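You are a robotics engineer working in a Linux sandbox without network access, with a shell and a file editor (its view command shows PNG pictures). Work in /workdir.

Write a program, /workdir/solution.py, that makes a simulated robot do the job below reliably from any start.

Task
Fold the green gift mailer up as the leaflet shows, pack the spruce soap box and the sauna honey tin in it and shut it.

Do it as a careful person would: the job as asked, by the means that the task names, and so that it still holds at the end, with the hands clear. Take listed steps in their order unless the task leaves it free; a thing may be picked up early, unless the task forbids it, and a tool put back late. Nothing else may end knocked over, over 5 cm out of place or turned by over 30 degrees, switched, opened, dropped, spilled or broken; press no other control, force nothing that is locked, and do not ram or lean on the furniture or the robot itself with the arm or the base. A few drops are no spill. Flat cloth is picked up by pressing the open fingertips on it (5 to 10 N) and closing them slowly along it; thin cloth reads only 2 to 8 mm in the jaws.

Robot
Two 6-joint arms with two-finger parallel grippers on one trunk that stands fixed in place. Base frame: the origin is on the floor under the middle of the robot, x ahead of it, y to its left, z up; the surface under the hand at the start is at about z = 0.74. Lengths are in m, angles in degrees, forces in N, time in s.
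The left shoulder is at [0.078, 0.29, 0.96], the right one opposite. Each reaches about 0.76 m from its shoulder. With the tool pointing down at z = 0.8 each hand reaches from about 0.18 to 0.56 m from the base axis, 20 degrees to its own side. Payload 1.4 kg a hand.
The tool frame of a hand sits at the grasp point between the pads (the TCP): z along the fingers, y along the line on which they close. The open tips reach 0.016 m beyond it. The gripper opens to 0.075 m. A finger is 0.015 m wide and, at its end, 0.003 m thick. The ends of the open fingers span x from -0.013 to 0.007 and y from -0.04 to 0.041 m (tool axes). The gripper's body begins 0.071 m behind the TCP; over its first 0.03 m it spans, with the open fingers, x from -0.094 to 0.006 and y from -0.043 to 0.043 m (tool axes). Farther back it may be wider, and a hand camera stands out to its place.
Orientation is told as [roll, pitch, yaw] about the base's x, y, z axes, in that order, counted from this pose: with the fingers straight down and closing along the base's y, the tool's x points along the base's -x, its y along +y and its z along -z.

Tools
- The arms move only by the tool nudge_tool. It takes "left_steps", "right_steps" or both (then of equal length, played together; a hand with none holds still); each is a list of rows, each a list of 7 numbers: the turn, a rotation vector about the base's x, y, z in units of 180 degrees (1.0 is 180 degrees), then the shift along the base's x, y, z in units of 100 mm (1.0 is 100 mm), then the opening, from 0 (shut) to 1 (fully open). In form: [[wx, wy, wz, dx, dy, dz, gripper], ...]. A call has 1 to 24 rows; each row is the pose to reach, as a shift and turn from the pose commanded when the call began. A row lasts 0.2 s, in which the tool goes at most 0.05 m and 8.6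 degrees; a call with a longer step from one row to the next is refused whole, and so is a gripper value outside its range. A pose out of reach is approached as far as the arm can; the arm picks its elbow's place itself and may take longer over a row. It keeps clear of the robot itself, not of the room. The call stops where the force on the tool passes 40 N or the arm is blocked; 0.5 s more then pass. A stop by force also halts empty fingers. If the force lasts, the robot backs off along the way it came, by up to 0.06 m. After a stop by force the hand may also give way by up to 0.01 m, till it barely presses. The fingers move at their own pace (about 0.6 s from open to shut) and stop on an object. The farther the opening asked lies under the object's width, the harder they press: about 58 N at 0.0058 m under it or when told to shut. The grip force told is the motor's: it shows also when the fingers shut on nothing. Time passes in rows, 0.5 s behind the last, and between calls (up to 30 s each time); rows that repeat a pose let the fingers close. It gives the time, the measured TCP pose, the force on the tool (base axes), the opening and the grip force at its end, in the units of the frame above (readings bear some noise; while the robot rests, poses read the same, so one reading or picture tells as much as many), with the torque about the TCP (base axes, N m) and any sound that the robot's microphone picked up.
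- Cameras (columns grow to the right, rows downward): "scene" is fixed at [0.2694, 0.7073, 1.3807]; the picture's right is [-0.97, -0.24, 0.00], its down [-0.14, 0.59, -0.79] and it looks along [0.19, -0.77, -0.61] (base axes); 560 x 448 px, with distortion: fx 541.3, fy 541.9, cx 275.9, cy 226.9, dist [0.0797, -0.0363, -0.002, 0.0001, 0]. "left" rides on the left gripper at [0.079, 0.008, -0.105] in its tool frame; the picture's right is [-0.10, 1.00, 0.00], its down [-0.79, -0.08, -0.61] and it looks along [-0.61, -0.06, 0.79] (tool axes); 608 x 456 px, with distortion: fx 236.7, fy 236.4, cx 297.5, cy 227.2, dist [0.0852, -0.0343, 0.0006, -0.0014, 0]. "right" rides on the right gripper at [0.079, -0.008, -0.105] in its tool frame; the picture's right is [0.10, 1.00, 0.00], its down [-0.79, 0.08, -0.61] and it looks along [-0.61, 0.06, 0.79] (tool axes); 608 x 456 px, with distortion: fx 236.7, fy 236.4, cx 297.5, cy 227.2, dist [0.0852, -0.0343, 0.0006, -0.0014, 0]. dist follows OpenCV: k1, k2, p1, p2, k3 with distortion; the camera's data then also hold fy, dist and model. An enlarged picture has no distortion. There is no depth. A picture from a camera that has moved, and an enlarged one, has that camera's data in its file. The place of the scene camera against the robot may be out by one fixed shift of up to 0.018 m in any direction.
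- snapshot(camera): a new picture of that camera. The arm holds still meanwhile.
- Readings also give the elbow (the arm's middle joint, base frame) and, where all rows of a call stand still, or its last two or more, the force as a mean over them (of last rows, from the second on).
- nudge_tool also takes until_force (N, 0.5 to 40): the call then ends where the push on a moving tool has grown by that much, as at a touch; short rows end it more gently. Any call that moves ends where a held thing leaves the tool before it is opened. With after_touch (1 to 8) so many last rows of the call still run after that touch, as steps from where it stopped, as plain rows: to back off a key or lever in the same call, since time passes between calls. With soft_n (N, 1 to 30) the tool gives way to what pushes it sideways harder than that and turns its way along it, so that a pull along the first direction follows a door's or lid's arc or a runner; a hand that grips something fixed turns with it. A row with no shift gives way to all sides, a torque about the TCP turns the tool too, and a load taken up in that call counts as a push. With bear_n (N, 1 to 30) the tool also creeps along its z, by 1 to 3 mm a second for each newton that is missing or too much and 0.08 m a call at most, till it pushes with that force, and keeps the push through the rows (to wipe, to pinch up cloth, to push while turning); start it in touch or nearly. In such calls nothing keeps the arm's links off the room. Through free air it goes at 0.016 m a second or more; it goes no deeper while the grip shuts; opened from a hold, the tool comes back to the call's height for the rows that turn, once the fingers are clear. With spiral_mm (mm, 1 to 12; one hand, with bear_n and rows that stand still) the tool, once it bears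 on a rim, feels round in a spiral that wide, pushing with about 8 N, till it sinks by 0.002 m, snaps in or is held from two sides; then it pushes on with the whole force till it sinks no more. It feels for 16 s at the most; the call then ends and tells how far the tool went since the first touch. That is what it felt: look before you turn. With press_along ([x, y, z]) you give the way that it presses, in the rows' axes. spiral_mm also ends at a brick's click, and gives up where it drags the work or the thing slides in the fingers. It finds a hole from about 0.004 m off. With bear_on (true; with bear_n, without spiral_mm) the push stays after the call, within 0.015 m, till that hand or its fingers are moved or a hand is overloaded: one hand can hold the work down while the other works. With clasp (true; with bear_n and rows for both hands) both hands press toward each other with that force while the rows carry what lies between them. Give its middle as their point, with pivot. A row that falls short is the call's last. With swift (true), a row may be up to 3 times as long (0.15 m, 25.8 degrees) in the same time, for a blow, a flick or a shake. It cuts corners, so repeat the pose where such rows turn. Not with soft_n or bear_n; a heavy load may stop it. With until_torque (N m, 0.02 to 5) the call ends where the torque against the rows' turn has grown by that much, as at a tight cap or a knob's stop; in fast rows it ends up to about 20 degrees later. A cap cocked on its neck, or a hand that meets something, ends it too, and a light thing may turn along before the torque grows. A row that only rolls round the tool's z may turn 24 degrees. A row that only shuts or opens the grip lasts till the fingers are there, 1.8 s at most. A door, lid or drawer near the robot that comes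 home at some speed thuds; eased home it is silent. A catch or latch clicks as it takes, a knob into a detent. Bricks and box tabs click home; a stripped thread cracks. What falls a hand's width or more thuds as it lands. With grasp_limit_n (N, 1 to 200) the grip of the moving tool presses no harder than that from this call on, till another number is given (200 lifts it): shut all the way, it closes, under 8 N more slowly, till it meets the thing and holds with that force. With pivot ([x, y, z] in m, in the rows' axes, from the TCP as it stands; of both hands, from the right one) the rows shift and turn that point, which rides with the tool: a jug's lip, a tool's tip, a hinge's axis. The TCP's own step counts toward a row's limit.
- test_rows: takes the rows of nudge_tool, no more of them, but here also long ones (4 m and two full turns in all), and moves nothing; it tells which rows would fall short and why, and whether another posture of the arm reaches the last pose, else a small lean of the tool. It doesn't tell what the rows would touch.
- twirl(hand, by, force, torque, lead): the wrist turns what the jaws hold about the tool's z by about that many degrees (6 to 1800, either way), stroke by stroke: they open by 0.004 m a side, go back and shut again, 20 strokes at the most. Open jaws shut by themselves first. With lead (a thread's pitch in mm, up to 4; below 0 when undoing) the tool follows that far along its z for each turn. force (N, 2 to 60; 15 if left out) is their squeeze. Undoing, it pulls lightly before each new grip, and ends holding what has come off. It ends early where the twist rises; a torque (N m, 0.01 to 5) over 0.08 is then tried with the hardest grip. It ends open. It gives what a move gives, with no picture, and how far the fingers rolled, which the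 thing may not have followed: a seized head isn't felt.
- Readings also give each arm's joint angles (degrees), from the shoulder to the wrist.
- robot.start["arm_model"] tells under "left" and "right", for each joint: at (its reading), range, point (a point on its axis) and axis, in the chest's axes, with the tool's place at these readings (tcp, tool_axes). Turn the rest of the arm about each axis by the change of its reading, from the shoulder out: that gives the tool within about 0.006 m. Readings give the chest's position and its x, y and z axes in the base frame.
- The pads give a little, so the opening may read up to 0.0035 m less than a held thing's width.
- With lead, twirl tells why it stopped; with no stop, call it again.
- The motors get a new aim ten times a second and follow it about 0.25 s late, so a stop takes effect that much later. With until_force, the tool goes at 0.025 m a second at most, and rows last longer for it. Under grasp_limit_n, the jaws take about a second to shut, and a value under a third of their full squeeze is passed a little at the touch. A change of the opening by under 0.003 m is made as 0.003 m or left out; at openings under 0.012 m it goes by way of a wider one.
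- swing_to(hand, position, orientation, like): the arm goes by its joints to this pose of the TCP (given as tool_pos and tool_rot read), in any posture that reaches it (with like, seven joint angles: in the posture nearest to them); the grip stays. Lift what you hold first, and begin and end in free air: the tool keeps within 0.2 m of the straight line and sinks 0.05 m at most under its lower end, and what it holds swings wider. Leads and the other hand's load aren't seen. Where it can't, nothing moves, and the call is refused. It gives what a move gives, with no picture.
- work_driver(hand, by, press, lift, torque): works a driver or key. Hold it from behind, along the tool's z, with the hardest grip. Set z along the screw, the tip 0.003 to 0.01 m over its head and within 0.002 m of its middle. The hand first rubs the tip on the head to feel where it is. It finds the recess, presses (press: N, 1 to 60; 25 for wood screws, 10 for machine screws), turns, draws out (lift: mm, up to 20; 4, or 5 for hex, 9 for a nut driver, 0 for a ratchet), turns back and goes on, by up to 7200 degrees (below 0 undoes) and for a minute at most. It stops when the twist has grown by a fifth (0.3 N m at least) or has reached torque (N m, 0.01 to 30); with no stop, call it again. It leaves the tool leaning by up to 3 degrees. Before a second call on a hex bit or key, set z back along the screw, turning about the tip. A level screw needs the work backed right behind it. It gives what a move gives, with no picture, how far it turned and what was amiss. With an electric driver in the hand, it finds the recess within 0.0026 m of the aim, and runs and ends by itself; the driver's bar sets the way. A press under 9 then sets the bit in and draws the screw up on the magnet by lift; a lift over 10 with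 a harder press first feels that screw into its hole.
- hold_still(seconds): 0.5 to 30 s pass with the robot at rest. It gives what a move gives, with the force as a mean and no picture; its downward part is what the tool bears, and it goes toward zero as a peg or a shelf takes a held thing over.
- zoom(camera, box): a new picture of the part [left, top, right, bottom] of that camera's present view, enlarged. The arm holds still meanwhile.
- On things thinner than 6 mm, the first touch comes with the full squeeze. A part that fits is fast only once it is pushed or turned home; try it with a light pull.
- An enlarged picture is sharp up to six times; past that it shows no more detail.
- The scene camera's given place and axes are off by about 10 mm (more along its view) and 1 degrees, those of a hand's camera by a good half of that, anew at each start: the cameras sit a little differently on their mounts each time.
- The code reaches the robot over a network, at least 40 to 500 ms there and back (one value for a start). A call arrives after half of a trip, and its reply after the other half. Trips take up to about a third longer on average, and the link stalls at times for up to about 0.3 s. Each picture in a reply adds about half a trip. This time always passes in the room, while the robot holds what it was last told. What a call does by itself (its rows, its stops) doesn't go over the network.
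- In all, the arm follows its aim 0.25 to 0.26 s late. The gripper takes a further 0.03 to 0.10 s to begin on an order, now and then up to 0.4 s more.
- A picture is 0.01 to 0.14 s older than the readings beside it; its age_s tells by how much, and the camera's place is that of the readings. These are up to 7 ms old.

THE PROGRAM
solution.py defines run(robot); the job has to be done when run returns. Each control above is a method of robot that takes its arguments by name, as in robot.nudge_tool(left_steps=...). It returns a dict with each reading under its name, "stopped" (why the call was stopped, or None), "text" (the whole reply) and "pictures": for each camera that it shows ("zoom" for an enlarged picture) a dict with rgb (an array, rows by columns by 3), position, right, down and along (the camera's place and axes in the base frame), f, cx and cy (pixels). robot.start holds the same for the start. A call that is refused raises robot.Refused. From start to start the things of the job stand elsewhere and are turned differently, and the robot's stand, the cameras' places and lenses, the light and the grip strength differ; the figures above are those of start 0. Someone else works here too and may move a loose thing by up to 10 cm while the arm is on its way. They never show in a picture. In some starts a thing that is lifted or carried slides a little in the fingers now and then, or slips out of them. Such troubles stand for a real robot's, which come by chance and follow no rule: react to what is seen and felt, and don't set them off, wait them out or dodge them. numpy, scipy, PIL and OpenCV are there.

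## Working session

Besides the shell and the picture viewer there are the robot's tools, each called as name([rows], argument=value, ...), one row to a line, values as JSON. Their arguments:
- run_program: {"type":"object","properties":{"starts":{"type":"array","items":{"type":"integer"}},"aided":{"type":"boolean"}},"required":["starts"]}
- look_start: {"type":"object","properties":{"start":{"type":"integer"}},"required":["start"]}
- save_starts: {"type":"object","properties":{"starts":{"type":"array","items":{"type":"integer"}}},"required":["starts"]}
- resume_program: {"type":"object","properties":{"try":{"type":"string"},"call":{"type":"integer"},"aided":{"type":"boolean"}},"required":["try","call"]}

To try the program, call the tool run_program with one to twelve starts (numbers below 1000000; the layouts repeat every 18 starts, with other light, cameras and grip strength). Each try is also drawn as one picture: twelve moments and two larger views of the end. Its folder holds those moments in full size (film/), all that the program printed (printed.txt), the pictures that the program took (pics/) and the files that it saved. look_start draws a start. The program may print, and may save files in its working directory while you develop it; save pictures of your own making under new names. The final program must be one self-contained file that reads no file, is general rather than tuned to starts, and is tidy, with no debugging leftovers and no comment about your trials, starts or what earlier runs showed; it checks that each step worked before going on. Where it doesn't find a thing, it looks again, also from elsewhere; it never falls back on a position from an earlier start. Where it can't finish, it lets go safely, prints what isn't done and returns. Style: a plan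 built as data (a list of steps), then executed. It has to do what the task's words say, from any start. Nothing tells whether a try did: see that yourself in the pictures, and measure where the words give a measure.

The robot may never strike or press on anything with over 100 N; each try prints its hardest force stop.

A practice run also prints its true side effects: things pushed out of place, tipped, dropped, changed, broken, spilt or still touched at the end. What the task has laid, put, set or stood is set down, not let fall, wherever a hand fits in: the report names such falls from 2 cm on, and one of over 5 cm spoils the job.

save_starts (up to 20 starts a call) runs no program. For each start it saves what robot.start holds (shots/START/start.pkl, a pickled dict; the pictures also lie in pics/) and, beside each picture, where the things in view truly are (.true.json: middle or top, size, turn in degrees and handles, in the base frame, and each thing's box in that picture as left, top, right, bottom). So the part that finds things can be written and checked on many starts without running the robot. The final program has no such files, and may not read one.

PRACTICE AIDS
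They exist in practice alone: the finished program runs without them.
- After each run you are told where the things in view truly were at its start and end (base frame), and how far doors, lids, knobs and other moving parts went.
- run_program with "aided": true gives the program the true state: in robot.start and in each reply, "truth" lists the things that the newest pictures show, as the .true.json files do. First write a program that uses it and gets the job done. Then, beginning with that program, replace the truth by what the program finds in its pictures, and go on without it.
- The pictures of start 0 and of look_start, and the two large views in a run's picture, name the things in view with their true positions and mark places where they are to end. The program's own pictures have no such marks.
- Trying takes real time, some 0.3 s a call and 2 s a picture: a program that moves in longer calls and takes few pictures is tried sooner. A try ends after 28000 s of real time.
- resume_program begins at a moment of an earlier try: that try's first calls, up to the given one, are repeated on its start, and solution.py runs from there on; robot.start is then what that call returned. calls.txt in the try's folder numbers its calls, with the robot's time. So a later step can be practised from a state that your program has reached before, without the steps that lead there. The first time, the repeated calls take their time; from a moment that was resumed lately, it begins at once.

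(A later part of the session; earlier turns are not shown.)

```bash
cd /workdir/dev; cat src/g_job.py
```

```text
# ---------------------------------------------------------------- the steps
SURVEYS = [{LEFT: (370, 230, 110), RIGHT: (340, -200, -110)}, {LEFT: (340, 60, 110), RIGHT: (370, -330, -125)},
           {LEFT: (420, 200, 170), RIGHT: (330, -120, -170)}]
WALLS = {'front': 6, 'back': 5, 'base': 4}


class Job(Hands):
    """One method for each step of the plan. Each can be begun again after a trouble."""

    def __init__(self, robot):
        super().__init__(robot)
        self.tray, self.seen_at, self.over_box, self.lid_stuck = None, {}, set(), False

    # ------------------------------------------------------------ the flat blank
    def survey(self):
        self.shift_work(on_table(340, -140, 0))
        views, found = [], set()
        for number, spots in enumerate([{}] + SURVEYS):
            if spots:
                self.move({hand: [Pose((x, y, TABLE + 160), attitude(camera, (camera, 8)), 72).moved(self.work.inv)]
                           for hand, (x, y, camera) in spots.items()})
            for hand in (RIGHT, LEFT):
                if self.look(hand, moved=0.5 if found else 200) and self.mount_errors[hand]:
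                    found.add(hand)
                views.append((self.view, self.eye(self.view)))
            self.tray = TRAY.spot(views) if number > 1 else None
            if self.tray and len(found) == 2:
                break
        self.check(len(found) == 2, 'the mailer is not to be seen')
        self.seen_at = {thing: thing.spot(views) or self.tray for thing in (SOAP, TIN)}

    def gap(self, place, fingers=()):
        """How far the mailer at a place, and fingers beside it, keep from the tray."""
        if not self.tray:
            return np.inf
        rim = np.vstack([placed(RIM, RIM_PANEL, self.angles), *fingers])
        beyond = np.abs((self.tray.inv @ on_table(*place))(rim[rim[:, 2] < 35])[:, :2]) - (110, 65)
        return (np.linalg.norm(np.maximum(beyond, 0), axis=1) + np.minimum(beyond.max(1), 0)).min()

    def choose_bench(self, best, *fingers):
        """Sets the working place: near the one where the arms reach the next steps best, and clear of the tray."""
        def cost(shift):
            return np.sum((shift / (7, 35, 2.5)) ** 2) + max(0, 14 - self.gap(best + shift, fingers)) ** 2 / 20

        self.bench = on_table(*(best + min(np.mgrid[-14:8:7, -120:1:5, -2:5:2].reshape(3, -1).T, key=cost)))

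    def press_flap(self, hand, spots, way):
        """Sets a hand on a side flap, leaning the way that it is to go, so that the fingers trail and do not jam."""
        ahead = unit((self.work.inv @ way[-1])(126 * hand * V) - 126 * hand * V)
        leans = sorted((7, 14, 22, 30), key=lambda lean: abs(15 + 10 * hand * ahead[1] - lean))
        poses = [Pose((u, 126 * hand, CARD), leaning(hand, camera, (camera, lean), (BACKWARD, 9 * ahead[0])))
                 for lean in leans for camera in (90, 115, 140) for u in spots]
        best = self.easiest(hand, poses, way[::3], 20)
        self.pin(hand, 'flap', best.point, best.R, 5, 15)

    def next_stretch(self):
        """Places along a stretch of the blank's way to the working place, with room to spare beside the tray.
        It aims somewhat beyond, since the fingers creep on the card."""
        start = self.state[MAILER_PART]
        shift = 1.15 * (vec(*self.bench.t[:2], self.bench.yaw) - start)
        length = np.hypot(abs(shift[0]) + 2.2 * abs(shift[2]), shift[1])
        shift *= min(1, 130 / length)
        shares = np.linspace(0, 1, 7)[:, None]
        for aside in range(0, 65, 8):
            way = shares * shift - aside * np.minimum(1, 3 * shares) * V
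            gaps = [self.gap(start + step * (1, 1, turned)) for step in way[2:] for turned in (0.6, 1)]
            if min(gaps) > min(35, length / 4):
                break
        return [on_table(*(start + step)) for step in way]

    def drag(self):
        """Presses on the blank with both hands and drags it toward the working place."""
        way = self.next_stretch()
        self.press_flap(LEFT, (0, -28, 28, -85, 85), way)
        self.press_flap(RIGHT, (28, 85, 175, -28), way)
        self.shift_work(way[-1])
        paths = {hand: [pose.moved(self.work.inv @ place) for place in way] for hand, pose in self.pose.items()}
        pushes = {hand: path[0].push + 7.5 * unit(path[-1].point - path[0].point) for hand, path in paths.items()}
        for part in ((1, 2), (3, 4), (5, 6, 6)):
            if not self.move({hand: [paths[hand][k].but(push=pushes[hand]) for k in part] for hand in NAME},
                             step=10, swing=4):
                break
            for hand in NAME:
                pushes[hand] = pushes[hand] - UP * np.clip(0.4 * (15 - self.force(hand)[2]), -4, 4)
        self.move({hand: [pose.but(point=self.tip(hand) + 7 * UP, push=None)] for hand, pose in self.pose.items()})
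        for hand in NAME:
            self.release(hand)
        if not (self.look(RIGHT, moved=12) and self.look(LEFT)):
            self.inspect(RIGHT, moved=12)

    def slide_blank(self):
        self.park(RIGHT)
        for allowed in (1, 1, 1, 1.1, 1.3, 1.6, 2):
            if self.off_bench() < allowed:
                break
            self.drag()
        self.park(LEFT)
        self.inspect(RIGHT)
        self.check(self.off_bench() < 2.5, 'the blank does not follow the hands')

    # ------------------------------------------------------------ front and back walls
    def lift_edge(self, hand, at, way, angles, *after):
        """Slides a pad along the table against the edge of a flap, bears down so that it gets to the very foot
        of that edge, and lifts it through angles."""
        height, push = self.touch_down(hand, at(0).but(7 * way), np.arange(1, -7, -1.5)) - 1, 0.0
        for _ in range(6):
            self.must(hand, at(0).but(height * UP, push=-6 * way), step=8)
            if self.force(hand)[2] < 8:
                break
            height += 0.9
        for _ in range(4):
            push += 0.5 * (22 - self.force(hand)[2])
            self.must(hand, at(0).but(height * UP, push=-7 * way - push * UP))
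            if self.force(hand)[2] > 17:
                break
        self.must(hand, *[at(0).but(height * UP, push=-7 * way - share * push * UP) for share in (0.5, 0)],
                  *[at(a).but(height * UP, push=polar((0, 0, 0), way, a, a / 22 - 6.5, -1.2)) for a in angles], *after)

    def tip_up(self, hinge):
        """With the back wall pinned, lifts the base by the front edge, so that it stays well off the table."""
        self.pin(RIGHT, 'back wall', (100, -10, CARD), leaning(RIGHT, 85, (85, 35)), 62, 28)
        self.angles.update(base=self.angles['base'] + self.angles['back'], back=0)

        def at(angle, radius=168):
            R = leaning(LEFT, OUTWARD, (FRONTWARD, np.interp(angle, (7, 30), (6, 12))))
            return Pose(polar(hinge, -U, angle, radius), R, 66, -U)

        self.approach(LEFT, at(0, 180).but(25 * UP), 90, {'base': 2})
        for _ in range(3):
            if self.angles['base'] > 5:
                return
            self.lift_edge(LEFT, at, -U, (0.5, 2, 4, 7, 11, 16, 24, 32, 40, 46, 50, 52),
                           at(46, 160), at(38, 163), at(28, 168), at(18, 178), at(0, 180).but(25 * UP))
            self.angles['base'] = 14
            self.look(LEFT, {'base': 5, 'front': 2}, guesses=[{'base': angle} for angle in range(0, 22, 3)])
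        self.check(self.angles['base'] > 5, 'the front edge slips off the finger')

    def raise_front(self):
        """Tips the blank up, takes its front edge and lays the base down again, so that both walls rise."""
        if self.off_bench() > 2.5:
            self.slide_blank()
        hinge, R = vec(54, 62, 0), attitude(OUTWARD, (FRONTWARD, 18), (OUTWARD, 16))
        self.tip_up(hinge)
        self.must(RIGHT, self.pose[RIGHT].but(push=self.pose[RIGHT].push + 5 * UP))
        first = self.angles['base']

        def at(angle, opening, depth=16):
            return Pose(polar(hinge, -U, angle, 168) + depth * R[:, 2], R, opening, -U)

        self.must(LEFT, at(first, 66).but(-10 * U))
        pose = at(72, 40, 22)
        way = at(first, 66), at(25, 66), at(40, 66), at(55, 40, 20), pose
        self.must(LEFT, *[p.but(push=3.5 * U) for p in way], step=20)
        self.must(LEFT, *[pose.but(opening=opening) for opening in (30, 20, 10, 0, 0)])
        self.check(self.width(LEFT) > 0.8, 'the front wall is not in the jaws')
        self.release(RIGHT)
        self.shift_work(self.bench)
        self.must(LEFT, *[Pose(polar(hinge, -U, a, 108) + 36 * UP, attitude(OUTWARD, (FRONTWARD, lean), (OUTWARD, 16)))
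                          .but(-drawn * U) for a, lean, drawn in ((58, 14, 34), (28, 6, 36), (12, 0, 26), (0, 0, 12))])
        self.angles.update(base=0, front=88, back=26)
        self.holding[LEFT] = 'front wall'
        self.inspect(RIGHT, {'front': 5, 'back': 10}, moved=10)
        pose = self.here(LEFT)
        self.must(LEFT, *[pose.but((-u, 0, z), opening=opening) for u, z, opening in (
            (6, -1, 6), (13, -3, 12), (20, -6, 18), (26, -9, 26), (34, -4, 44), (40, 10, 50), (46, 60, 50))])
        self.holding[LEFT] = None
        bent = self.angles['back']
        self.inspect(RIGHT, WALLS,
                     [{'front': 44, 'base': k * bent, 'back': bent - k * bent} for k in np.linspace(0, 1, 5)], 6)
        self.check(self.angles['front'] > 20 and bent > 10, 'the walls have not come up')

    def crease(self, hand, pose, hinge, way, height, outward):
        """Presses a wall that leans over the base down to a height, so that it springs back to upright."""
        force = 8.0
        for angle in (150, 156, 161, 166, 171, 174, 174, 174):
            push = force * (onward(way, angle) - UP) / 2 - outward * way
            if not self.go(hand, pose.but(point=polar(hinge, way, angle, 52, 2), push=push), step=6):
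                break
            if self.tip(hand)[2] < height:
                break
            force += np.clip(0.6 * (30 - self.force(hand)[2]), -3, 7)

    def fold_back(self):
        self.pin(LEFT, 'left flap', (-10, 179, CARD), leaning(LEFT, 88, (88, 35)), 60, 23, WALLS)
        hinge, first = vec(54, -30, 1.5), self.angles['back']

        def at(angle, radius, tilt=0, aside=1.0, behind=0):
            R = attitude(-184, (-125, 28 * aside), (BACKWARD, tilt))
            return Pose(polar(hinge, U, angle, radius, behind) - 20 * min(1, aside) * V, R, corner=7)

        under = at(first, 194, 8, 1.8, 30)
        way = ((45, 188, 8, 1.7, 28), (60, 182, 8, 1.5, 22), (75, 185, 12, 1.2, 12), (90, 195, 17), (105, 180, 20),
               (120, 150, 15, 0.7), (128, 100, 7, 0.3), (129, 68, 6, 0.1), (130, 46, 5, 0), (138, 48, 0, 0))
        self.check(self.travel(RIGHT, under.but((0, -130, 30)), 0), 'the lid is out of reach')
        self.must(RIGHT, under.but(-70 * V), under, *[at(*values) for values in way if values[0] > first + 8])
        self.crease(RIGHT, self.pose[RIGHT].but(corner=0), hinge, U, 19, 1.5)
        self.must(RIGHT, at(150, 52, 0, 0), at(135, 70, 0, 0.1), at(125, 110, 5, 0.3), at(115, 170, 15, 0.7),
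                  at(100, 190, 20), at(85, 195, 17), at(74, 205, 8), at(74, 205, 8).but(-170 * V),
                  Pose((40, -220, 170), leaning(RIGHT, 130, (OUTWARD, 20))))
        self.angles.update({'left back ear': -42, 'right back ear': -42})
        self.inspect(RIGHT, {'back': 8, 'lid': 3, 'front': 8}, [{'back': angle} for angle in range(40, 105, 8)])
        self.check(self.angles['back'] > 70, 'the back wall does not stay up')

    def fold_front(self):
        self.pin(RIGHT, 'right flap', (0, -186, CARD), leaning(RIGHT, OUTWARD, (OUTWARD, 35)), 68, 26, {'back': 5})
        hinge, first = vec(-54, -28, 1.5), self.angles['front']

        def at(angle, radius, behind=2, push=None):
            R = attitude(98, (150, np.interp(angle, (45, 130), (15, 30))))
            return Pose(polar(hinge, -U, angle, radius, behind), R, push=push)

        pose = at(first, 60, 0).but((-18, 0, -min(15, 60 * sin(first) - 3)))
        self.approach(LEFT, pose.but(25 * UP), 100, {'front': 5})
        self.must(LEFT, pose)
        self.must(LEFT, *[at(a, 53, push=3 * onward(-U, a) + 2 * (a > 85) * U) for a in np.linspace(first, 140, 8)])
        self.crease(LEFT, self.pose[LEFT], hinge, -U, 15, 4)
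        self.must(LEFT, *[at(a, 50, 3) for a in (160, 145, 130, 110, 90, 75)])
        self.withdraw(LEFT, 60)
        self.angles.update({'left front ear': -42, 'right front ear': -42})
        self.inspect(LEFT, {'front': 10, 'back': 5}, [{'front': angle} for angle in range(45, 100, 10)])
        self.check(self.angles['front'] > 66, 'the front wall does not stay up')

    # ------------------------------------------------------------ ears
    def fold_ear(self, hand, wall):
        """Sweeps an ear round until it lies against its wall; it springs back to square."""
        self.hold_front(-hand)
        name, back = f'{NAME[hand]} {wall} ear', wall == 'back'
        mirror, height = vec(1 if back else -1, hand, 1), 20 if back else 24

        def at(angle, behind=3, radius=38):
            share, radius = np.interp(angle, (-50, 138), (0, 1)), radius - 5 * (60 < angle < 130)
            if back:
                R = leaning(hand, 200 + 38 * share, (FRONTWARD, 27 + 3 * share), (OUTWARD, 52 - 10 * share))
            else:
                R = leaning(hand, 90 - 10 * share, (OUTWARD, 42), (BACKWARD, np.interp(angle, (110, 160), (0, 14))))
            return Pose(mirror * (vec(56, 85, height) + radius * heading(angle + 90) + behind * heading(angle)), R)

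        lead = ((-50, 118, 104), (-50, 105, 108), (-30, 90, 115), (-10, 72, 119), (20, 48, 122)) if back else (
            (-50, 100, 112), (-30, 84, 117), (0, 60, 123), (20, 44, 123))
        lead = [at(angle).but(point=mirror * (u, v, height)) for angle, u, v in lead]
        if back:
            self.travel(hand, lead[0].but((0, 60 * hand, 45)), 110)
        self.approach(hand, lead[0].but(35 * UP), 0 if back else 110, {'back': 5, name: 10}, [{name: -25}, {name: -8}])
        self.must(hand, lead[0])
        self.must(hand, *lead[1:], *[at(a).but(push=-mirror * heading(a)) for a in (50, 75, 100, 120, 140, 152, 162)])
        short = np.linalg.norm(self.miss(hand))
        self.must(hand, self.pose[hand].but(push=-5 * mirror * heading(170)))
        self.must(hand, *([at(140, 6), at(110, 6), at(85, 6), at(65, 8)] if back else [at(135, 5, 36)]))
        self.withdraw(hand, 70)
        self.angles[name] = 84
        self.look(hand, {'back': 4})
        self.check(short < 16 and not self.stands_out(name, -42, -20, 0), f'the {name} has not come round')

    def ear_grip(self, hand, angle, opening=0):
        """The pose in which a hand takes the back ear on its side, with the back wall at an angle."""
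        name, lean = NAME[hand] + ' back ear', np.interp(angle, (62, 102), (17, 49))
        return Pose(folded({'back': angle, name: 87})[name]((82, 117 * hand, 1.5)),
                    leaning(hand, FRONTWARD, (FRONTWARD, lean), (OUTWARD, 10)), opening)
< truncated lines 261-401 >
        self.hold_front(-hand)
        if self.angles['back'] < 81 and self.angles[NAME[-hand] + ' outer'] < 60:
            self.square_back()
            self.hold_front(-hand)
        self.lift_inner(hand)
        self.stand_outer(hand)
        self.clicks = 0
        self.roll_over(hand)
        aside = self.seat_tabs(hand)
        self.check(self.clicks, f'the {side} tabs have not clicked home')
        self.flatten_top(hand, aside)
        self.angles.update({side + ' outer': 90, side + ' top': 90, side + ' inner': 90, 'back': 90})

    # ------------------------------------------------------------ packing
    def facing(self, thing, place):
        """The heading, in the robot's axes, from which the left hand takes a thing at a place."""
        x, y, _ = SHOULDER[LEFT] - place.t
        home = np.degrees(np.arctan2(y, x)) % 360 - np.clip((340 - place.t[0]) / 1.5, 0, 60)
        return home if thing.round else home + (place.yaw - home + 90) % 180 - 90

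    def look_for(self, thing, near=None):
        """Where a thing is seen by the left hand: roughly, and by the fit of its outline. Either may be None."""
        view = self.view = self.picture(LEFT)
        rough = thing.spot([(view, self.eye(view))], near)
        return rough, rough and thing.fit(view, self.eye(view), rough)

    def look_down(self, thing, place):
        """Looks for a thing from above a place."""
        camera = self.facing(thing, place)
        lean = np.clip((np.linalg.norm((place.t - SHOULDER[LEFT])[:2]) - 420) / 5, 3, 32)
        R = attitude(camera, (camera, lean))
        self.travel(LEFT, Pose(vec(*place.t[:2], TABLE + 22) - R @ (20, 0, 82), R, 74).moved(self.work.inv), 95)
        place = self.look_for(thing, place.t)[1] or self.look_for(thing)[1]
        if self.tray:
            self.tray = TRAY.spot([(self.view, self.eye(self.view))], self.tray.t) or self.tray
        return place

    def locate(self, thing):
        """Where the top of a thing lies outside the box, as seen from right above it."""
        spots = [self.seen_at[thing], self.tray] + [on_table(x, y, 0) for y in (130, 300) for x in (330, 500)]
        for spot in filter(None, spots):
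            for _ in range(3):
                place = self.look_down(thing, spot)
                if not place:
                    break
                self.seen_at[thing] = place
                if np.linalg.norm((place.t - spot.t)[:2]) < 25:
                    return place
                spot = place
        raise Trouble(f'the {thing.name} is not to be seen')

    def stays(self, thing, place):
        """Whether a thing is still at a place."""
        rough, fitted = self.look_for(thing, place.t)
        return rough and np.linalg.norm((fitted or rough).t - place.t) < (10 if fitted else 22)

    def packed(self, thing):
        """Looks into the box, if need be with both hands."""
        for hand in NAME:
            R = leaning(hand, OUTWARD, (OUTWARD, 8), (FRONTWARD, 9))
            if hand * self.tip(hand)[1] > 130:
                self.travel(hand, Pose((-34, 130 * hand, 132), R, 74), 125)
            self.approach(hand, Pose((-26, 40 * hand, 130), R, 74), 125)
            seen = thing.lies_in(self.view, self.eye(self.view), self.work)
            self.must(hand, Pose((-34, 130 * hand, 132), R, 74))
            self.park(hand)
            if seen:
                return True
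        return False

    def room(self, pose):
        """How far the jaws, closing at a pose, keep from the box and from the rim of the tray."""
        pads = pose.tool([(x, y, 16) for x in (-8, 7) for y in range(-40, 41, 5)])
        room = (np.abs(pads[:, :2]) - (68, 102)).max(1)
        if self.tray:
            pads = (self.tray.inv @ self.work)(pads)
            room = np.minimum(room, np.abs((np.abs(pads[:, :2]) - (107, 62)).max(1)))
        return room.min()

    def grasp(self, thing, place):
        """How to take a thing: leaning as the hand will in the box, if the arm reaches that and the jaws have room."""
        camera = self.facing(thing, place)
        poses = [Pose(vec(*place.t[:2], TABLE + 9) + (0 if thing.round else lean / 3) * heading(camera),
                      attitude(camera + askew, (camera + askew, lean)), 74).moved(self.work.inv)
                 for lean in (29, 22, 15, 8) for askew in ((0, -25, -50, 25) if thing.round else (0, -10, 10))]
        return max(poses, key=lambda pose: min(9, ease(LEFT, self.work @ pose.tool)) + min(9, self.room(pose)))

    def draw_clear(self, pose, top):
        """Presses the fingertips on a thing's top and draws it to where the jaws have room for a pose."""
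        shift = max((reach * heading(angle) for reach in (15, 25, 35) for angle in range(0, 360, 20)),
                    key=lambda shift: min(20, self.room(pose.but(shift))))
        tips = pose.but(point=top, opening=8)
        self.must(LEFT, tips.but(16 * UP), tips.but(16 * UP))
        tips = tips.but(self.touch_down(LEFT, tips, np.arange(9, -9, -1.5)) * UP)
        self.must(LEFT, *[tips.but(share * shift, push=3 * share * unit(shift) - 2 * UP) for share in (0, 1)], step=6)
        self.must(LEFT, tips.but(shift + 30 * UP))

    def pick(self, thing):
        """Takes a thing; gives the hand's pose, and where the thing's middle is in the tool's axes."""
        for looks_left in (3, 2, 1, 0):
            place = self.locate(thing)
            pose, top = self.grasp(thing, place), self.work.inv(place.t)
            self.must(LEFT, pose.but(60 * UP), pose.but(28 * UP))
            if looks_left and self.stays(thing, place):
                if self.room(pose) > 7:
                    break
                self.draw_clear(pose, top)
        self.must(LEFT, pose.but(6 * UP), step=10)
        self.check(self.force(LEFT)[2] < 9, f'the fingers have come down on the {thing.name}')
        self.must(LEFT, pose, step=6)
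        pose = pose.but(UP * np.clip((self.force(LEFT)[2] - 2) / 2.5, 0, 6), opening=0)
        self.must(LEFT, pose.but(opening=74), pose, pose, grasp_limit_n=14)
        self.check(-6 < self.width(LEFT) - thing.width < (2 if thing.round else 6),
                   f'the {thing.name} is not in the jaws')
        return pose, pose.tool.inv(top - thing.height / 2 * UP)

    def pack(self, thing, u, v):
        """Carries a thing to a place in the box, leaning clear of the lid and of the nearer side wall."""
        self.park(RIGHT, 250)
        self.release(LEFT)
        if thing in self.over_box and self.packed(thing):
            return
        taken, middle = self.pick(thing)
        down = Pose((0, 0, 0), attitude(FRONTWARD, (FRONTWARD, 29), (-np.sign(v) * OUTWARD, 9)))
        down = down.but((0, v, CARD + thing.height / 2 + 2) - down.tool(middle))

        def carry(*poses, **options):
            self.check(self.go(LEFT, *poses, carrying=True, **options) and self.still_carries(LEFT),
                       f'the {thing.name} has left the jaws')

        self.carries[LEFT] = thing.width
        carry(taken.but(36 * UP), down.but((-24, 175 - v, 38)), down.but((-24, 125 - v, 86)))
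        self.look(LEFT)
        self.over_box.add(thing)
        carry(down.but((-14, 0, 88)))
        self.look(LEFT)
        carry(down.but((2, 0, 60)), down.but((3, 0, 38)), down.but((u, 0, 26)), step=15)
        down = down.but((u, 0, min(6, self.touch_down(LEFT, down.but(u * U), (18, 10, 4, 0)))))
        self.must(LEFT, self.pose[LEFT], down, step=4, grasp_limit_n=4)
        self.carries[LEFT] = 0
        down = down.but(opening=thing.width + 8)
        self.must(LEFT, down, down, grasp_limit_n=200)
        self.must(LEFT, down.but(30 * UP), down.but((-30, 0, 105)))
        self.check(self.packed(thing), f'the {thing.name} is not in the box')

    # ------------------------------------------------------------ the lid
    def fold_wing(self, hand):
        """One finger sweeps a wing round, then the jaws squeeze it against the lid; it springs back to square."""
        self.hold_front(-hand)
        name, mirror, R = NAME[hand] + ' wing', vec(1, hand, 1), leaning(hand, OUTWARD, (OUTWARD, 56))

        def at(angle, radius=37, behind=3, force=0):
            hinge = vec(54 - 45 * sin(self.angles['lid']), 77.5, 107)
            return Pose(mirror * (hinge + radius * heading(angle + 90) + behind * heading(angle)), R,
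                        np.interp(angle, (0, 60), (14, 56)), -U, -force * mirror * heading(angle), corner=-8)

        self.approach(hand, at(0, behind=26).but(40 * hand * V), 120, {'lid': 4})
        self.must(hand, at(0, behind=26))
        self.must(hand, at(0), at(20, behind=0, force=4), step=10)
        shift = self.push_on(hand, [at(a, behind=0, force=4) for a in (42, 64, 86)])
        self.must(hand, at(108, 34, force=4).but(shift), at(128, 32, force=3).but(shift / 2),
                  at(145, 30, force=3), at(154, 30, force=4), step=10)
        jaws = Pose(mirror * (53 - 30 * sin(self.angles['lid']), 47, 107), R, corner=-8)
        self.must(hand, *[jaws.but(opening=opening) for opening in (30, 18, 9, 0, 0)], grasp_limit_n=26)
        if self.width(hand) > 4 * CARD:
            self.must(hand, *[jaws] * 6, grasp_limit_n=40)
        layers = self.width(hand) / CARD
        self.must(hand, at(165, 31).but(opening=30), *[at(a, 32, 6) for a in (140, 115, 90, 65)], grasp_limit_n=200)
        self.withdraw(hand, 60)
        self.check(1.5 < layers < 4, f'the {name} has not come round to the lid')
        self.angles[name] = 90

    def hold_left_wall(self):
        if self.holding[LEFT] != 'left wall' or LEFT in self.adrift:
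            if self.off_bench() > 2 and self.angles['lid'] < 25:
                self.hold_front(RIGHT)
            R = leaning(LEFT, FRONTWARD, (FRONTWARD, 8), (OUTWARD, 32))
            self.pin(LEFT, 'left wall', (-15, 85.5, 62.5), R, 0, 24, {'lid': 3})
        self.release(RIGHT)

    def bend_tuck(self):
        """Takes the tuck flap lightly between the jaws and turns it about its crease."""
        self.hold_left_wall()

        def at(lid, tuck, opening=0):
            return Pose(on_tuck(lid, tuck, 24) - 8 * V, leaning(RIGHT, OUTWARD, (OUTWARD, 18), (FRONTWARD, lid + tuck)),
                        opening)

        self.approach(RIGHT, at(0, 0, 70).but((0, -140, -20)), 150, {'lid': 4, 'tuck': 3})
        now = self.angles['lid'], self.angles['tuck']
        self.must(RIGHT, at(*now, 70).but(-90 * V), at(*now, 70))
        self.check(np.linalg.norm(self.miss(RIGHT)) < 20, 'the fingers have met the tuck flap')
        self.must(RIGHT, *[at(*now, opening) for opening in (45, 25, 10, 0, 0)], grasp_limit_n=12)
        self.check(self.width(RIGHT) > 0.8, 'the tuck flap is not in the jaws')
        self.must(RIGHT, *[at(lid, tuck) for lid, tuck in ((-4, 25), (-8, 50), (-12, 72), (-17, 93)) if tuck > now[1]])
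        self.must(RIGHT, at(-8, 70), at(-4, 52), at(-4, 52, 20))
        self.must(RIGHT, at(-4, 52, 42), grasp_limit_n=200)
        self.withdraw(RIGHT, 60)
        self.angles.update(lid=-2, tuck=45)
        self.look(RIGHT, {'lid': 4, 'tuck': 6}, 5, [{'tuck': 0}])
        self.check(self.angles['tuck'] > 25, 'the tuck flap has sprung back')

    def view_lid(self):
        """Looks along the lid's hinge to see how far lid and tuck flap are turned."""
        guesses = [{'lid': lid, 'tuck': 58 if lid < 60 else 143 - 0.6 * lid} for lid in range(-6, 91, 8)]
        self.approach(RIGHT, Pose((-8, -135, 125), leaning(RIGHT, OUTWARD, (OUTWARD, 38)), 74), 0,
                      {'lid': 5, 'tuck': 4}, guesses)

    def open_lid(self):
        """Lifts a lid that has sprung half open back to upright, by a finger under its tuck flap."""
        self.hold_left_wall()
        R = leaning(RIGHT, OUTWARD, (OUTWARD, 35), (FRONTWARD, 35))
        lid, tuck = self.angles['lid'], self.angles['tuck']
        poses = [Pose(on_tuck(a, tuck, 36, -8) * (1, 0, 1) - 45 * V, R) for a in np.linspace(lid + 8, -45, 9)]
        self.check(self.travel(RIGHT, poses[0].but((-45, -60, 20)), 150), 'the lid is out of reach')
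        self.must(RIGHT, poses[0].but(-45 * U), *poses, *poses[-2:2:-1], step=20)
        self.must(RIGHT, poses[3].but(-90 * V))
        self.angles.update(lid=0)
        self.view_lid()

    def lid_finger(self, point, lean, opening, push=None):
        return Pose(point, leaning(RIGHT, OUTWARD, (OUTWARD, 25), (FRONTWARD, lean)), opening, -U, push, corner=7)

    def lead_tuck(self):
        """The jaws lead the tuck flap down behind the front wall. The flap is bent no further than it must be,
        since its spring is what holds the lid."""
        def at(lid, tuck, behind=2):
            lean = np.interp(lid + tuck / 2, (22, 80, 108, 122), (10, 27, 22, 31))
            push = np.interp(lid, (40, 56), (2.5, 0.5)) * (behind < 5) * unit(LID_HINGE - on_tuck(lid, tuck, 35))
            return self.lid_finger(on_tuck(lid, tuck, 35, behind), lean, np.interp(lid, (26, 41), (52, 39)), push)

        lid, tuck = self.angles['lid'], self.angles['tuck']
        if self.tip(RIGHT)[2] < 160:
            self.must(RIGHT, at(lid, tuck, 46).but(-150 * V))
        self.must(RIGHT, at(lid, tuck, 46), at(lid, tuck, 13))
        self.must(RIGHT, at(lid + 3, tuck + 4), at(8, 64), at(16, 78), at(25, 92), at(33, 102), step=10)
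        try:
            self.push_on(RIGHT, [at(*both) for both in ((39, 106), (44, 109), (49, 111), (53, 112), (57, 112),
                                                         (60, 111), (63, 110), (66, 108), (69, 106))])
        except Trouble:
            self.lid_stuck, pose = True, self.here(RIGHT).but(opening=66)
            self.go(RIGHT, pose, pose.but(point=vec(15, 10, 230)))
            raise

    def press_lid(self):
        """Presses the lid's front edge down with the flank of a finger."""
        for u, height, force in ((-56, 71, 1), (-64, 72, 2), (-66, 58, 3), (-66, 44, 5), (-66, 40, 9), (-68, 70, 0)):
            self.must(RIGHT, self.lid_finger((u, LID_HINGE[1], height), 35, 42, -force * UP), step=10)
        self.angles.update(lid=90, tuck=90)

    def shut(self):
        """Leads the tuck flap in, unless it is in already, and presses the lid home once the left hand is clear."""
        if self.lid_stuck:
            self.park(RIGHT)
            self.view_lid()
        if 25 < self.angles['lid'] < 70:
            self.open_lid()
        if self.lid_stuck and self.angles['lid'] < 25:
            self.fold_wing(RIGHT)
            self.fold_wing(LEFT)
        if self.angles['lid'] < 70:
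            self.hold_left_wall()
            self.lid_stuck = False
            self.lead_tuck()
            self.press_lid()
        self.park(LEFT, 230)
        self.travel(RIGHT, self.lid_finger((-56, LID_HINGE[1], 100), 35, 42), 110)
        self.press_lid()
        self.withdraw(RIGHT, 50)
        self.must(RIGHT, self.pose[RIGHT].but(point=vec(-90, -130, 120)))
        self.view_lid()
        self.check(self.angles['lid'] > 86.5, 'the lid has not stayed shut')
```

```bash
cd /workdir/dev; cat src/f_hands.py; cat go.sh chk.sh sum.sh res.sh lg.sh
```

```text
# ---------------------------------------------------------------- moves that the steps share
class Hands(Tracker):
    """Looking before touching, holding the mailer, and letting it go."""

    def __init__(self, robot):
        super().__init__(robot)
        self.holding, self.carries = dict.fromkeys(NAME), dict.fromkeys(NAME, 0)
        self.bench = None

    def check(self, fine, trouble):
        if not fine:
            raise Trouble(trouble)

    def must(self, hand, *poses, **options):
        self.check(self.go(hand, *poses, **options), f'the {NAME[hand]} arm did not get through its move')

    def settle(self, hand, pose):
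        """Goes to a pose and makes up for what the readings show to be amiss; gives the shift that this took."""
        shift = np.zeros(3)
        self.must(hand, pose, step=15)
        for _ in range(3):
            miss = pose.point - self.tip(hand)
            if np.linalg.norm(miss) < 2:
                break
            shift = shift + 0.7 * np.clip(miss, -8, 8)
            self.must(hand, pose.but(shift))
        return shift

    def push_on(self, hand, poses):
        """Pushes through poses one by one, making up for how far the finger has given way; gives that shift."""
        shift = np.zeros(3)
        for pose in poses:
            shift = np.clip(shift + np.clip(0.8 * (self.miss(hand) - shift), -8, 8) * (1, 0, 1), -20, 20)
            self.must(hand, pose.but(shift), step=10)
            self.check(np.linalg.norm(self.tip(hand) - pose.point) < 26, 'the flap does not give way')
        return shift

    def touch_down(self, hand, pose, heights, **options):
        """Lowers a hand over a pose through heights till it bears on something; gives that height."""
        for height in heights:
            self.must(hand, pose.but(height * UP), step=8, **options)
            if self.force(hand)[2] > 7:
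                break
        return height

    def easiest(self, hand, poses, places, enough=16):
        """The first of these poses that the arm reaches well with the mailer at all these places, else the best."""
        return max(poses, key=lambda pose: min(enough, *(ease(hand, place @ pose.tool) for place in places)))

    def park(self, hand, aside=180):
        """Takes a hand aside, to where it sees the whole mailer."""
        self.release(hand)
        poses = [Pose((u, aside * hand, 135), leaning(hand, camera, (OUTWARD, 20)), 70)
                 for camera in (125, 155) for u in (-20, 20, 60, -60)]
        self.travel(hand, self.easiest(hand, poses, [self.work]), max(125, self.tool(hand)(TIP)[2]))

    def inspect(self, hand, loose=None, guesses=(), moved=3.0):
        """Looks at the mailer from aside; again if it was far from its place, and if need be with the other hand."""
        for hand in (hand, hand, -hand, hand):
            self.park(hand)
            before = self.tip(hand)
            if self.look(hand, loose, moved, guesses) and np.linalg.norm(self.tip(hand) - before) < 45:
                return
        raise Trouble('the mailer is not to be seen')

    def approach(self, hand, pose, height, loose=None, guesses=()):
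        """Travels to a pose and looks from there, and again if the mailer was not where it was thought to be."""
        self.release(hand)
        inspected = False
        for _ in range(4):
            self.check(self.travel(hand, pose, height) or self.travel(hand, pose, max(height, self.tip(hand)[2]) + 30),
                       f'the {NAME[hand]} hand does not get to the mailer')
            before = self.tip(hand)
            if not self.look(hand, loose, guesses=guesses) and not inspected:
                self.inspect(hand, loose, guesses, 20)
                inspected = True
            elif np.linalg.norm(self.tip(hand) - before) < 15:
                return
        raise Trouble('the mailer does not keep its place')

    def withdraw(self, hand, distance=80):
        pose = self.here(hand) if hand in self.adrift else self.pose[hand].but(push=None)
        self.go(hand, pose, pose.but(-distance * pose.R[:, 2]))

    def release(self, hand):
        if self.holding[hand] == 'front wall':
            pose = self.pose[hand].but(push=None)
            self.go(hand, pose, pose.but(opening=20), pose.but(-5 * U, opening=40, R=turn(V, -10) @ pose.R))
        elif self.holding[hand]:
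            self.go(hand, self.pose[hand].but(point=self.tip(hand) + 9 * UP, push=None))
        if self.holding[hand]:
            self.withdraw(hand, 40 if 'flap' in self.holding[hand] else 90)
        self.holding[hand] = None

    def pin(self, hand, what, point, R, opening, force, loose=None):
        """Presses the fingertips on a point of the mailer, and stays."""
        lowest = min(R[2] @ (x, side * (opening / 2 + 3), 0) for x in (-8, 7) for side in (-1, 1))
        pose, push = Pose(point - lowest * UP, R, opening), 0.5 * force
        self.approach(hand, pose.but(-28 * R[:, 2]), point[2] + 75, loose)
        if not opening:
            pose = pose.but(self.settle(hand, pose.but(7 * UP)))
        self.must(hand, pose.but(6 * UP), pose.but(UP), step=8)
        self.holding[hand] = what
        if 'flap' in what:
            self.angles.update(base=0, back=self.angles['back'] + self.angles['base'])
        for _ in range(4):
            self.must(hand, pose.but(push=-push * UP))
            self.check(abs(self.tip(hand)[2] - pose.point[2]) < 14, f'the fingers have missed the {what}')
            lack = force - self.force(hand)[2]
            if lack < 3:
                break
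            push += 0.5 * lack
        self.check(lack < force / 2, f'the {what} is not held down')

    def off_bench(self):
        """How far the mailer lies from its working place, as a share of what is allowed."""
        off = self.bench.inv @ self.work
        return max(np.linalg.norm(off.t / (12, 12 if off.t[1] > 0 else 18, 1)), abs(off.yaw) / 4)

    def take_front(self, hand):
        if self.holding[-hand] or hand * self.tool(-hand).t[1] > -140:
            self.park(-hand)
        walled = self.angles[NAME[hand] + ' outer'] > 60
        pose = Pose((-55, hand * 32, 35) if walled else (-55, hand * 38, 30), leaning(hand, OUTWARD, (OUTWARD, 42)), 42)
        self.approach(hand, pose.but(-60 * pose.R[:, 2]), 95, {'back': 4})
        self.must(hand, pose)
        self.must(hand, *[pose.but(opening=opening) for opening in (25, 10, 0, 0)], grasp_limit_n=200)
        self.holding[hand] = 'front wall'
        self.check(0.8 < self.width(hand) < 9, 'the front wall is not in the jaws')
        self.angles['front'] = 90
        self.pose[hand] = pose.but(UP * (self.tip(hand)[2] - pose.point[2]), opening=0)

    def hold_front(self, hand):
        """Takes the front wall with one hand, draws the mailer to its working place and bears down on it."""
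        if self.holding[hand] != 'front wall' or hand in self.adrift:
            self.take_front(hand)
        if self.off_bench() > 1.2:
            if self.tip(-hand)[2] < 110:
                self.park(-hand)
            self.shift_work(self.bench)
            self.must(hand, self.pose[hand].but(push=None), step=15)
        if self.pose[hand].push is None:
            self.must(hand, self.pose[hand].but(push=-12 * UP))

    def still_carries(self, hand):
        """Whether the jaws are as wide as the thing that they have taken."""
        return 0 < self.carries[hand] < self.width(hand) + 8

    def set_down(self, hand):
        """Lowers what a hand carries till it rests on something."""
        pose = self.here(hand)
        for drop in np.arange(0, pose.point[2] - 6, 5):
            if not self.go(hand, pose.but(-drop * UP)) or self.force(hand)[2] > 7:
                break

    def let_go(self):
        """Frees both hands from whatever they carry or touch."""
        for hand in sorted(NAME, key=lambda hand: bool(self.holding[hand])):
            if self.still_carries(hand):
                self.set_down(hand)
            self.carries[hand] = 0
            _, aside, height = self.tool(hand)(TIP)
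            if hand in self.pose and not self.holding[hand] and height < (215 if abs(aside) < 150 else 100):
                pose = self.here(hand)
                self.go(hand, pose.but(opening=min(75, max(30, self.width(hand) + 8))), grasp_limit_n=200)
                self.withdraw(hand, np.clip(240 - height, 40, 90))
            self.release(hand)
# sh go.sh [python lines]  -> dev build ; sh final.sh -> final build
cd /workdir/dev; { cat src/?_*.py x0.py; for l in "$@"; do echo "$l"; done; } > ../solution.py; python3 -m py_compile ../solution.py
for r in ../runs/$1_*; do echo $(basename $r) $(for k in 4 8 10 11 13; do grep "ckpt $k " $r/log.txt | grep -o -E ' (L|B)=[-0-9]*' | tr -d '\n'; echo ' |'; done) $(grep "ckpt 11" $r/log.txt | grep -o -E ' [lr][bf]e=[-0-9]*')  then $(sed -n '/ckpt 11/,/ckpt 13/p' $r/log.txt | grep -v ckpt | grep -E 'stand_outer|roll_over' | grep -o -E ' (B|lw)=[-0-9]*' | tr '\n' ' '); grep -E "Trouble|FAILED" $r/log.txt; done
# sh sum.sh : one summary per run of the last batch
cd /workdir; p=$(ls -d runs/* | tail -1 | sed 's/_start.*//'); [ -n "$1" ] && p=runs/$1; date
for d in ${p}_*; do echo "# $d $(tail -1 $d/calls.txt)"; grep -A30 Traceback $d/printed.txt | tail -4; grep -n -E "^Trouble|FAILED|DONE|   ! " $d/log.txt | grep -v "row [12] .*held thing" | sed 's/Trouble in the step//' | cut -c1-170 | head -12; grep "== ckpt" $d/log.txt | tail -1 | sed "s,.*|,," | cut -c1-150; done
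# sh res.sh rundir stage [call] : append checkpoint to solution.py; plan goes on at stage+1
python3 - "$@" <<'P'
import sys,base64,re,pickle
d='/workdir/runs/'+sys.argv[1]; n=int(sys.argv[3] if len(sys.argv)>3 else re.search(rf'== ckpt {sys.argv[2]} call (\d+)',open(d+'/log.txt').read())[1])
f=open(d+'/states.pkl','rb'); S={}
try:
    while 1: k,v=pickle.load(f); S[k]=v
except EOFError: pass
open('/workdir/solution.py','a').write(f"\nCK=({sys.argv[2]!r},{n},{base64.b64encode(pickle.dumps(S[n]))!r})\n"); print(sys.argv[1],'call',n)
P
# sh lg.sh run from to : log lines
sed -n "$2,$3p" /workdir/runs/$1/log.txt | grep -v -E "${4:-(let_go|travel|withdraw|release|take_front).* \|$}" | sed -E 's/<[a-z_]+//; s/ \|$//; s/\/0\.[0-2]( |$)/ /' | cut -c1-200
```

```bash
cd /workdir/dev; sed -n 260,412p src/g_job.py; ls
```

```text
                    leaning(hand, FRONTWARD, (FRONTWARD, lean), (OUTWARD, 10)), opening)

    def square_back(self):
        """Draws the back wall upright by an ear, so that the side walls can pass over the ears.
        The left hand does it, unless that arm would be stretched or the left side is up already."""
        if ease(LEFT, self.bench @ self.ear_grip(LEFT, 70).tool) > 38 and self.angles['left outer'] < 60:
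            hand = LEFT
            self.hold_front(RIGHT)
        else:
            hand = RIGHT
            self.park(LEFT, 230)
        for last in (96, 99, 102):
            pose = self.ear_grip(hand, self.angles['back'], 36)
            self.approach(hand, pose.but(-55 * pose.R[:, 2]), 100, {'back': 6})
            self.must(hand, self.ear_grip(hand, self.angles['back'], 36))
            self.must(hand, *[self.ear_grip(hand, self.angles['back'], opening) for opening in (20, 8, 0, 0)])
            self.check(self.width(hand) > 0.8, 'the back ear is not in the jaws')
            self.must(hand, *[self.ear_grip(hand, angle) for angle in (86, 92, last, last)])
            self.must(hand, *[self.ear_grip(hand, 93, opening) for opening in (0, 15, 36)])
            self.withdraw(hand, 60)
            self.angles['back'] = 86
            self.look(hand, {'back': 8})
            if self.angles['back'] > 81:
                break
        self.check(self.angles['back'] > 79, 'the back wall leans back')

    # ------------------------------------------------------------ side walls
    def lift_inner(self, hand):
        """Tips the inner wall up by its edge, so that it stays a little off the table."""
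        side, way = NAME[hand], hand * V
        hinge, R = vec(-27, hand * 152, 1.5), leaning(hand, FRONTWARD, (FRONTWARD, 16), (OUTWARD, 9))
        self.approach(hand, Pose((-27, hand * 236, 30), R, 46, way), 100)
        for _ in range(3):
            first = max(0.0, self.angles[side + ' top'] + self.angles[side + ' outer'])
            if first > 12:
                return
            height = polar(hinge, way, first, 66.5)[2]
            below = R[:, 2] * (0, 1, 1) * (height + 0.5) / -R[2, 2]

            def at(angle):
                return Pose(polar(hinge, way, first + angle, 66.5) + below, R, 46, way, corner=7)

            self.must(hand, at(0).but(10 * way + 15 * UP))
            self.lift_edge(hand, at, way, (1, 2, 4, 8, 14, *np.linspace(22, 66 - first, 6)),
                           *[at(a - first) for a in (52, 38, 26)], at(23 - first).but(18 * way))
            self.angles[side + ' top'] = 18
            self.look(hand, {side + ' top': 15, side + ' outer': 2}, guesses=[{side + ' top': 0}])
        self.check(self.angles[side + ' top'] + self.angles[side + ' outer'] > 12, f'the {side} flap stays flat')

    def tip_lid_back(self, hand):
        """Bends the lid back a little, so that its wing is out of the way of a rising side flap."""
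        hinge, R = LID_HINGE * (1, 0, 1) + 50 * hand * V, leaning(hand, OUTWARD, (OUTWARD, 50), (FRONTWARD, 35))
        poses = [Pose(polar(hinge, U, angle, 80), R) for angle in (125, 100, 80, 58, 90, 125)]
        self.check(self.travel(hand, poses[0].but(120 * hand * V), 150), 'the lid is out of reach')
        self.must(hand, *poses, poses[0].but(120 * hand * V), step=20)

    def stand_outer(self, hand):
        """Slides the shut fingers in under the flap and pushes the outer wall upright."""
        side, way, hinge = NAME[hand], hand * V, vec(-15, hand * 88.2, 1.5)

        def at(angle, radius, lean=48, force=0, above=0):
            R = leaning(hand, FRONTWARD, (FRONTWARD, 20 - max(0, radius - 90) / 4), (OUTWARD, lean))
            return Pose(polar(hinge, way, angle, radius, 3 * min(1, angle / 10)) + above * UP, R,
                        push=force * cos(angle) * (0.4 * (angle > 0) * UP - way))

        self.must(hand, at(0, 150, 30, above=30), at(0, 145, above=16))
        above = 7 + self.settle(hand, at(0, 140, above=9))[2]
        self.must(hand, at(0, 100, above=above), at(0, 75, above=above), at(0, 65, force=2, above=above - 1), step=12)
        self.must(hand, at(12, 62, force=3), at(18, 60, force=3), at(26, 58, force=2))
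        for stretch in ([(40, 45), (55, 40), (70, 35), (80, 32)], [(90, 30)]):
            self.must(hand, *[at(angle, 53, lean, 2) for angle, lean in stretch])
            if np.linalg.norm(self.miss(hand)) > 20:
                self.must(hand, at(55, 53, 40), at(30, 60), at(15, 120), at(15, 150, 30, above=30))
                self.tip_lid_back(hand)
                raise Trouble(f'the {side} outer wall does not come up')
        self.angles.update({side + ' outer': 90, side + ' top': 20, side + ' front ear': 90, side + ' back ear': 90})

    def roll_over(self, hand):
        """Bends the inner wall over the ears, and takes both walls between the jaws."""
        way = hand * V

        def at(inward, height, opening, lean=28, inward_push=0, down_push=0, u=-28, frontward=20):
            return Pose((u, hand * (88.2 - inward), height),
                        leaning(hand, FRONTWARD, (FRONTWARD, frontward), (OUTWARD, lean)), opening, -way,
                        down_push * (U / 4 - UP) - inward_push * way, corner=7)

        for _ in range(3):
            self.must(hand, at(-4.5, 54, 0, inward_push=4))
            felt = (self.tip(hand) - self.pose[hand].point) @ way
            self.work = self.work @ Frame(t=felt * way)
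            if felt > -2:
                break
        self.check(felt > -2, f'the {NAME[hand]} outer wall is not to be felt')
        self.must(hand, at(-8, 56, 0), at(-7, 66, 15, 34))
        lift = 0.0
        for _ in range(3):
            self.must(hand, at(-6, 74 + 2 * lift, 26, 38), at(-3, 73 + 2 * lift, 26, 38, 1.5))
            low = np.clip(73.5 - self.tip(hand)[2], -5, 5)
            lift += low / 2
            if low < 2:
                break
        for inward, height, *push in ((0, 69.5, 4, 3), (3, 66, 6.5, 6.5), (6, 62.5, 6.5, 7)):
            self.must(hand, at(inward, height + lift, 26, 38, *push), step=3)
        for inward, height, *push in ((9, 60, 3, 6), (13, 57, 2, 5), (20, 53, 2, 4), (26, 46, 2, 3)):
            self.must(hand, at(inward, height + lift / 2, 34, 28, *push))
            self.check(np.linalg.norm(self.miss(hand)) < 24, 'the finger has stuck on the wall')
        for lean, depth, u, frontward in ((25, 30, -22, 23), (18, 36, -18, 26), (10, 40, -15, 28)):
            inward = 10 + depth * sin(lean)
            self.must(hand, at(inward, 63 - depth * cos(lean), (inward + 1.5) / cos(lean), lean, 0, 0, u, frontward))

    def seat_tabs(self, hand):
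        """Squeezes the two walls together, eases the grip and strokes the inner wall down, harder if need be.
        Gives how far aside the jaws have felt the walls to stand."""
        def at(opening, height=30, push=0):
            return Pose((-15, hand * (89.7 - max(opening, 9.5) / 2), height),
                        leaning(hand, FRONTWARD, (FRONTWARD, 28)), opening, push=-push * UP, corner=7)

        self.must(hand, at(26, 24))
        for squeeze in (11, 13, 16):
            self.must(hand, at(20, 27), at(14), at(0), at(0), at(0))
            self.must(hand, at(0), at(0), grasp_limit_n=squeeze)
            for height, push in ((30, 5), (29, 10), (26, 12), (22, 12), (18, 12)):
                if self.grip(hand) > 26 or self.force(hand)[2] > 27 or self.clicks > 1:
                    break
                self.must(hand, at(0, height, push), step=4)
            _, aside, height = self.tip(hand)
            self.must(hand, at(0, height, 4).but(opening=30), at(0, height).but(opening=30), grasp_limit_n=200)
            if self.clicks > 1:
                break
        self.withdraw(hand, 70)
        return aside

    def flatten_top(self, hand, aside):
        """Presses the top of a rolled side down, so that its tabs sit at their full depth."""
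        pose = self.pose[hand].but(point=vec(-20, aside - 2 * hand, 64), opening=3)
        self.must(hand, pose.but(14 * UP), pose.but(12 * UP), pose.but(8 * UP))
        self.touch_down(hand, pose, (3, 0, -3, -6))
        self.must(hand, self.pose[hand].but(push=-0.5 * max(0, 24 - self.force(hand)[2]) * UP))
        self.must(hand, pose.but((-12, 0, 22)))

    def roll_side(self, hand):
        side = NAME[hand]
        self.hold_front(-hand)
        if self.angles['back'] < 81 and self.angles[NAME[-hand] + ' outer'] < 60:
            self.square_back()
            self.hold_front(-hand)
        self.lift_inner(hand)
        self.stand_outer(hand)
        self.clicks = 0
        self.roll_over(hand)
        aside = self.seat_tabs(hand)
        self.check(self.clicks, f'the {side} tabs have not clicked home')
        self.flatten_top(hand, aside)
chk.py
chk.sh
cl.py
dry.py
dry2.py
e.py
e1.py
e10.py
e11.py
e12.py
e13.py
e14.py
e15.py
e16.py
e17.py
e18.py
e2.py
e3.py
e4.py
e5.py
e6.py
e7.py
e8.py
e9.py
earchk.py
ed.py
f1.py
f2.py
final_100.py
final_105.py
final_113.py
g1.py
g2.py
gfit.py
gfit0.py
gfit1.py
gfit2.py
gfit3.py
go.sh
guard.pkl
guard2.pkl
guard_x.npy
guard_x0.npy
guard_x1.npy
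hook.py
inbox.py
k2.py
kfit.py
kin.py
last.sh
lay.py
lg.sh
lib0.py
lib1.py
lifts.py
lk.py
mont.py
mountdata.pkl
off.py
old
peek.py
pnp.pkl
res.sh
ro.py
s1.py
s10.py
s2.py
s3.py
s4.py
s5.py
s6.py
s7.py
s8.py
s9.py
scan.pkl
scan.py
scan2.py
scan3.py
src
src_084
src_094
src_095
src_098
src_100
src_102
src_105
sum.sh
t.py
t1.py
t2.py
t3.py
t4.py
t5.py
t6.py
t_ear.py
t_lid.py
t_sq.py
top.py
tv.py
v1.py
v2.py
v3.py
v4.py
v5.py
v6.py
v7.py
v8.py
vlib.py
x0.py
x1.py
x2.py
```

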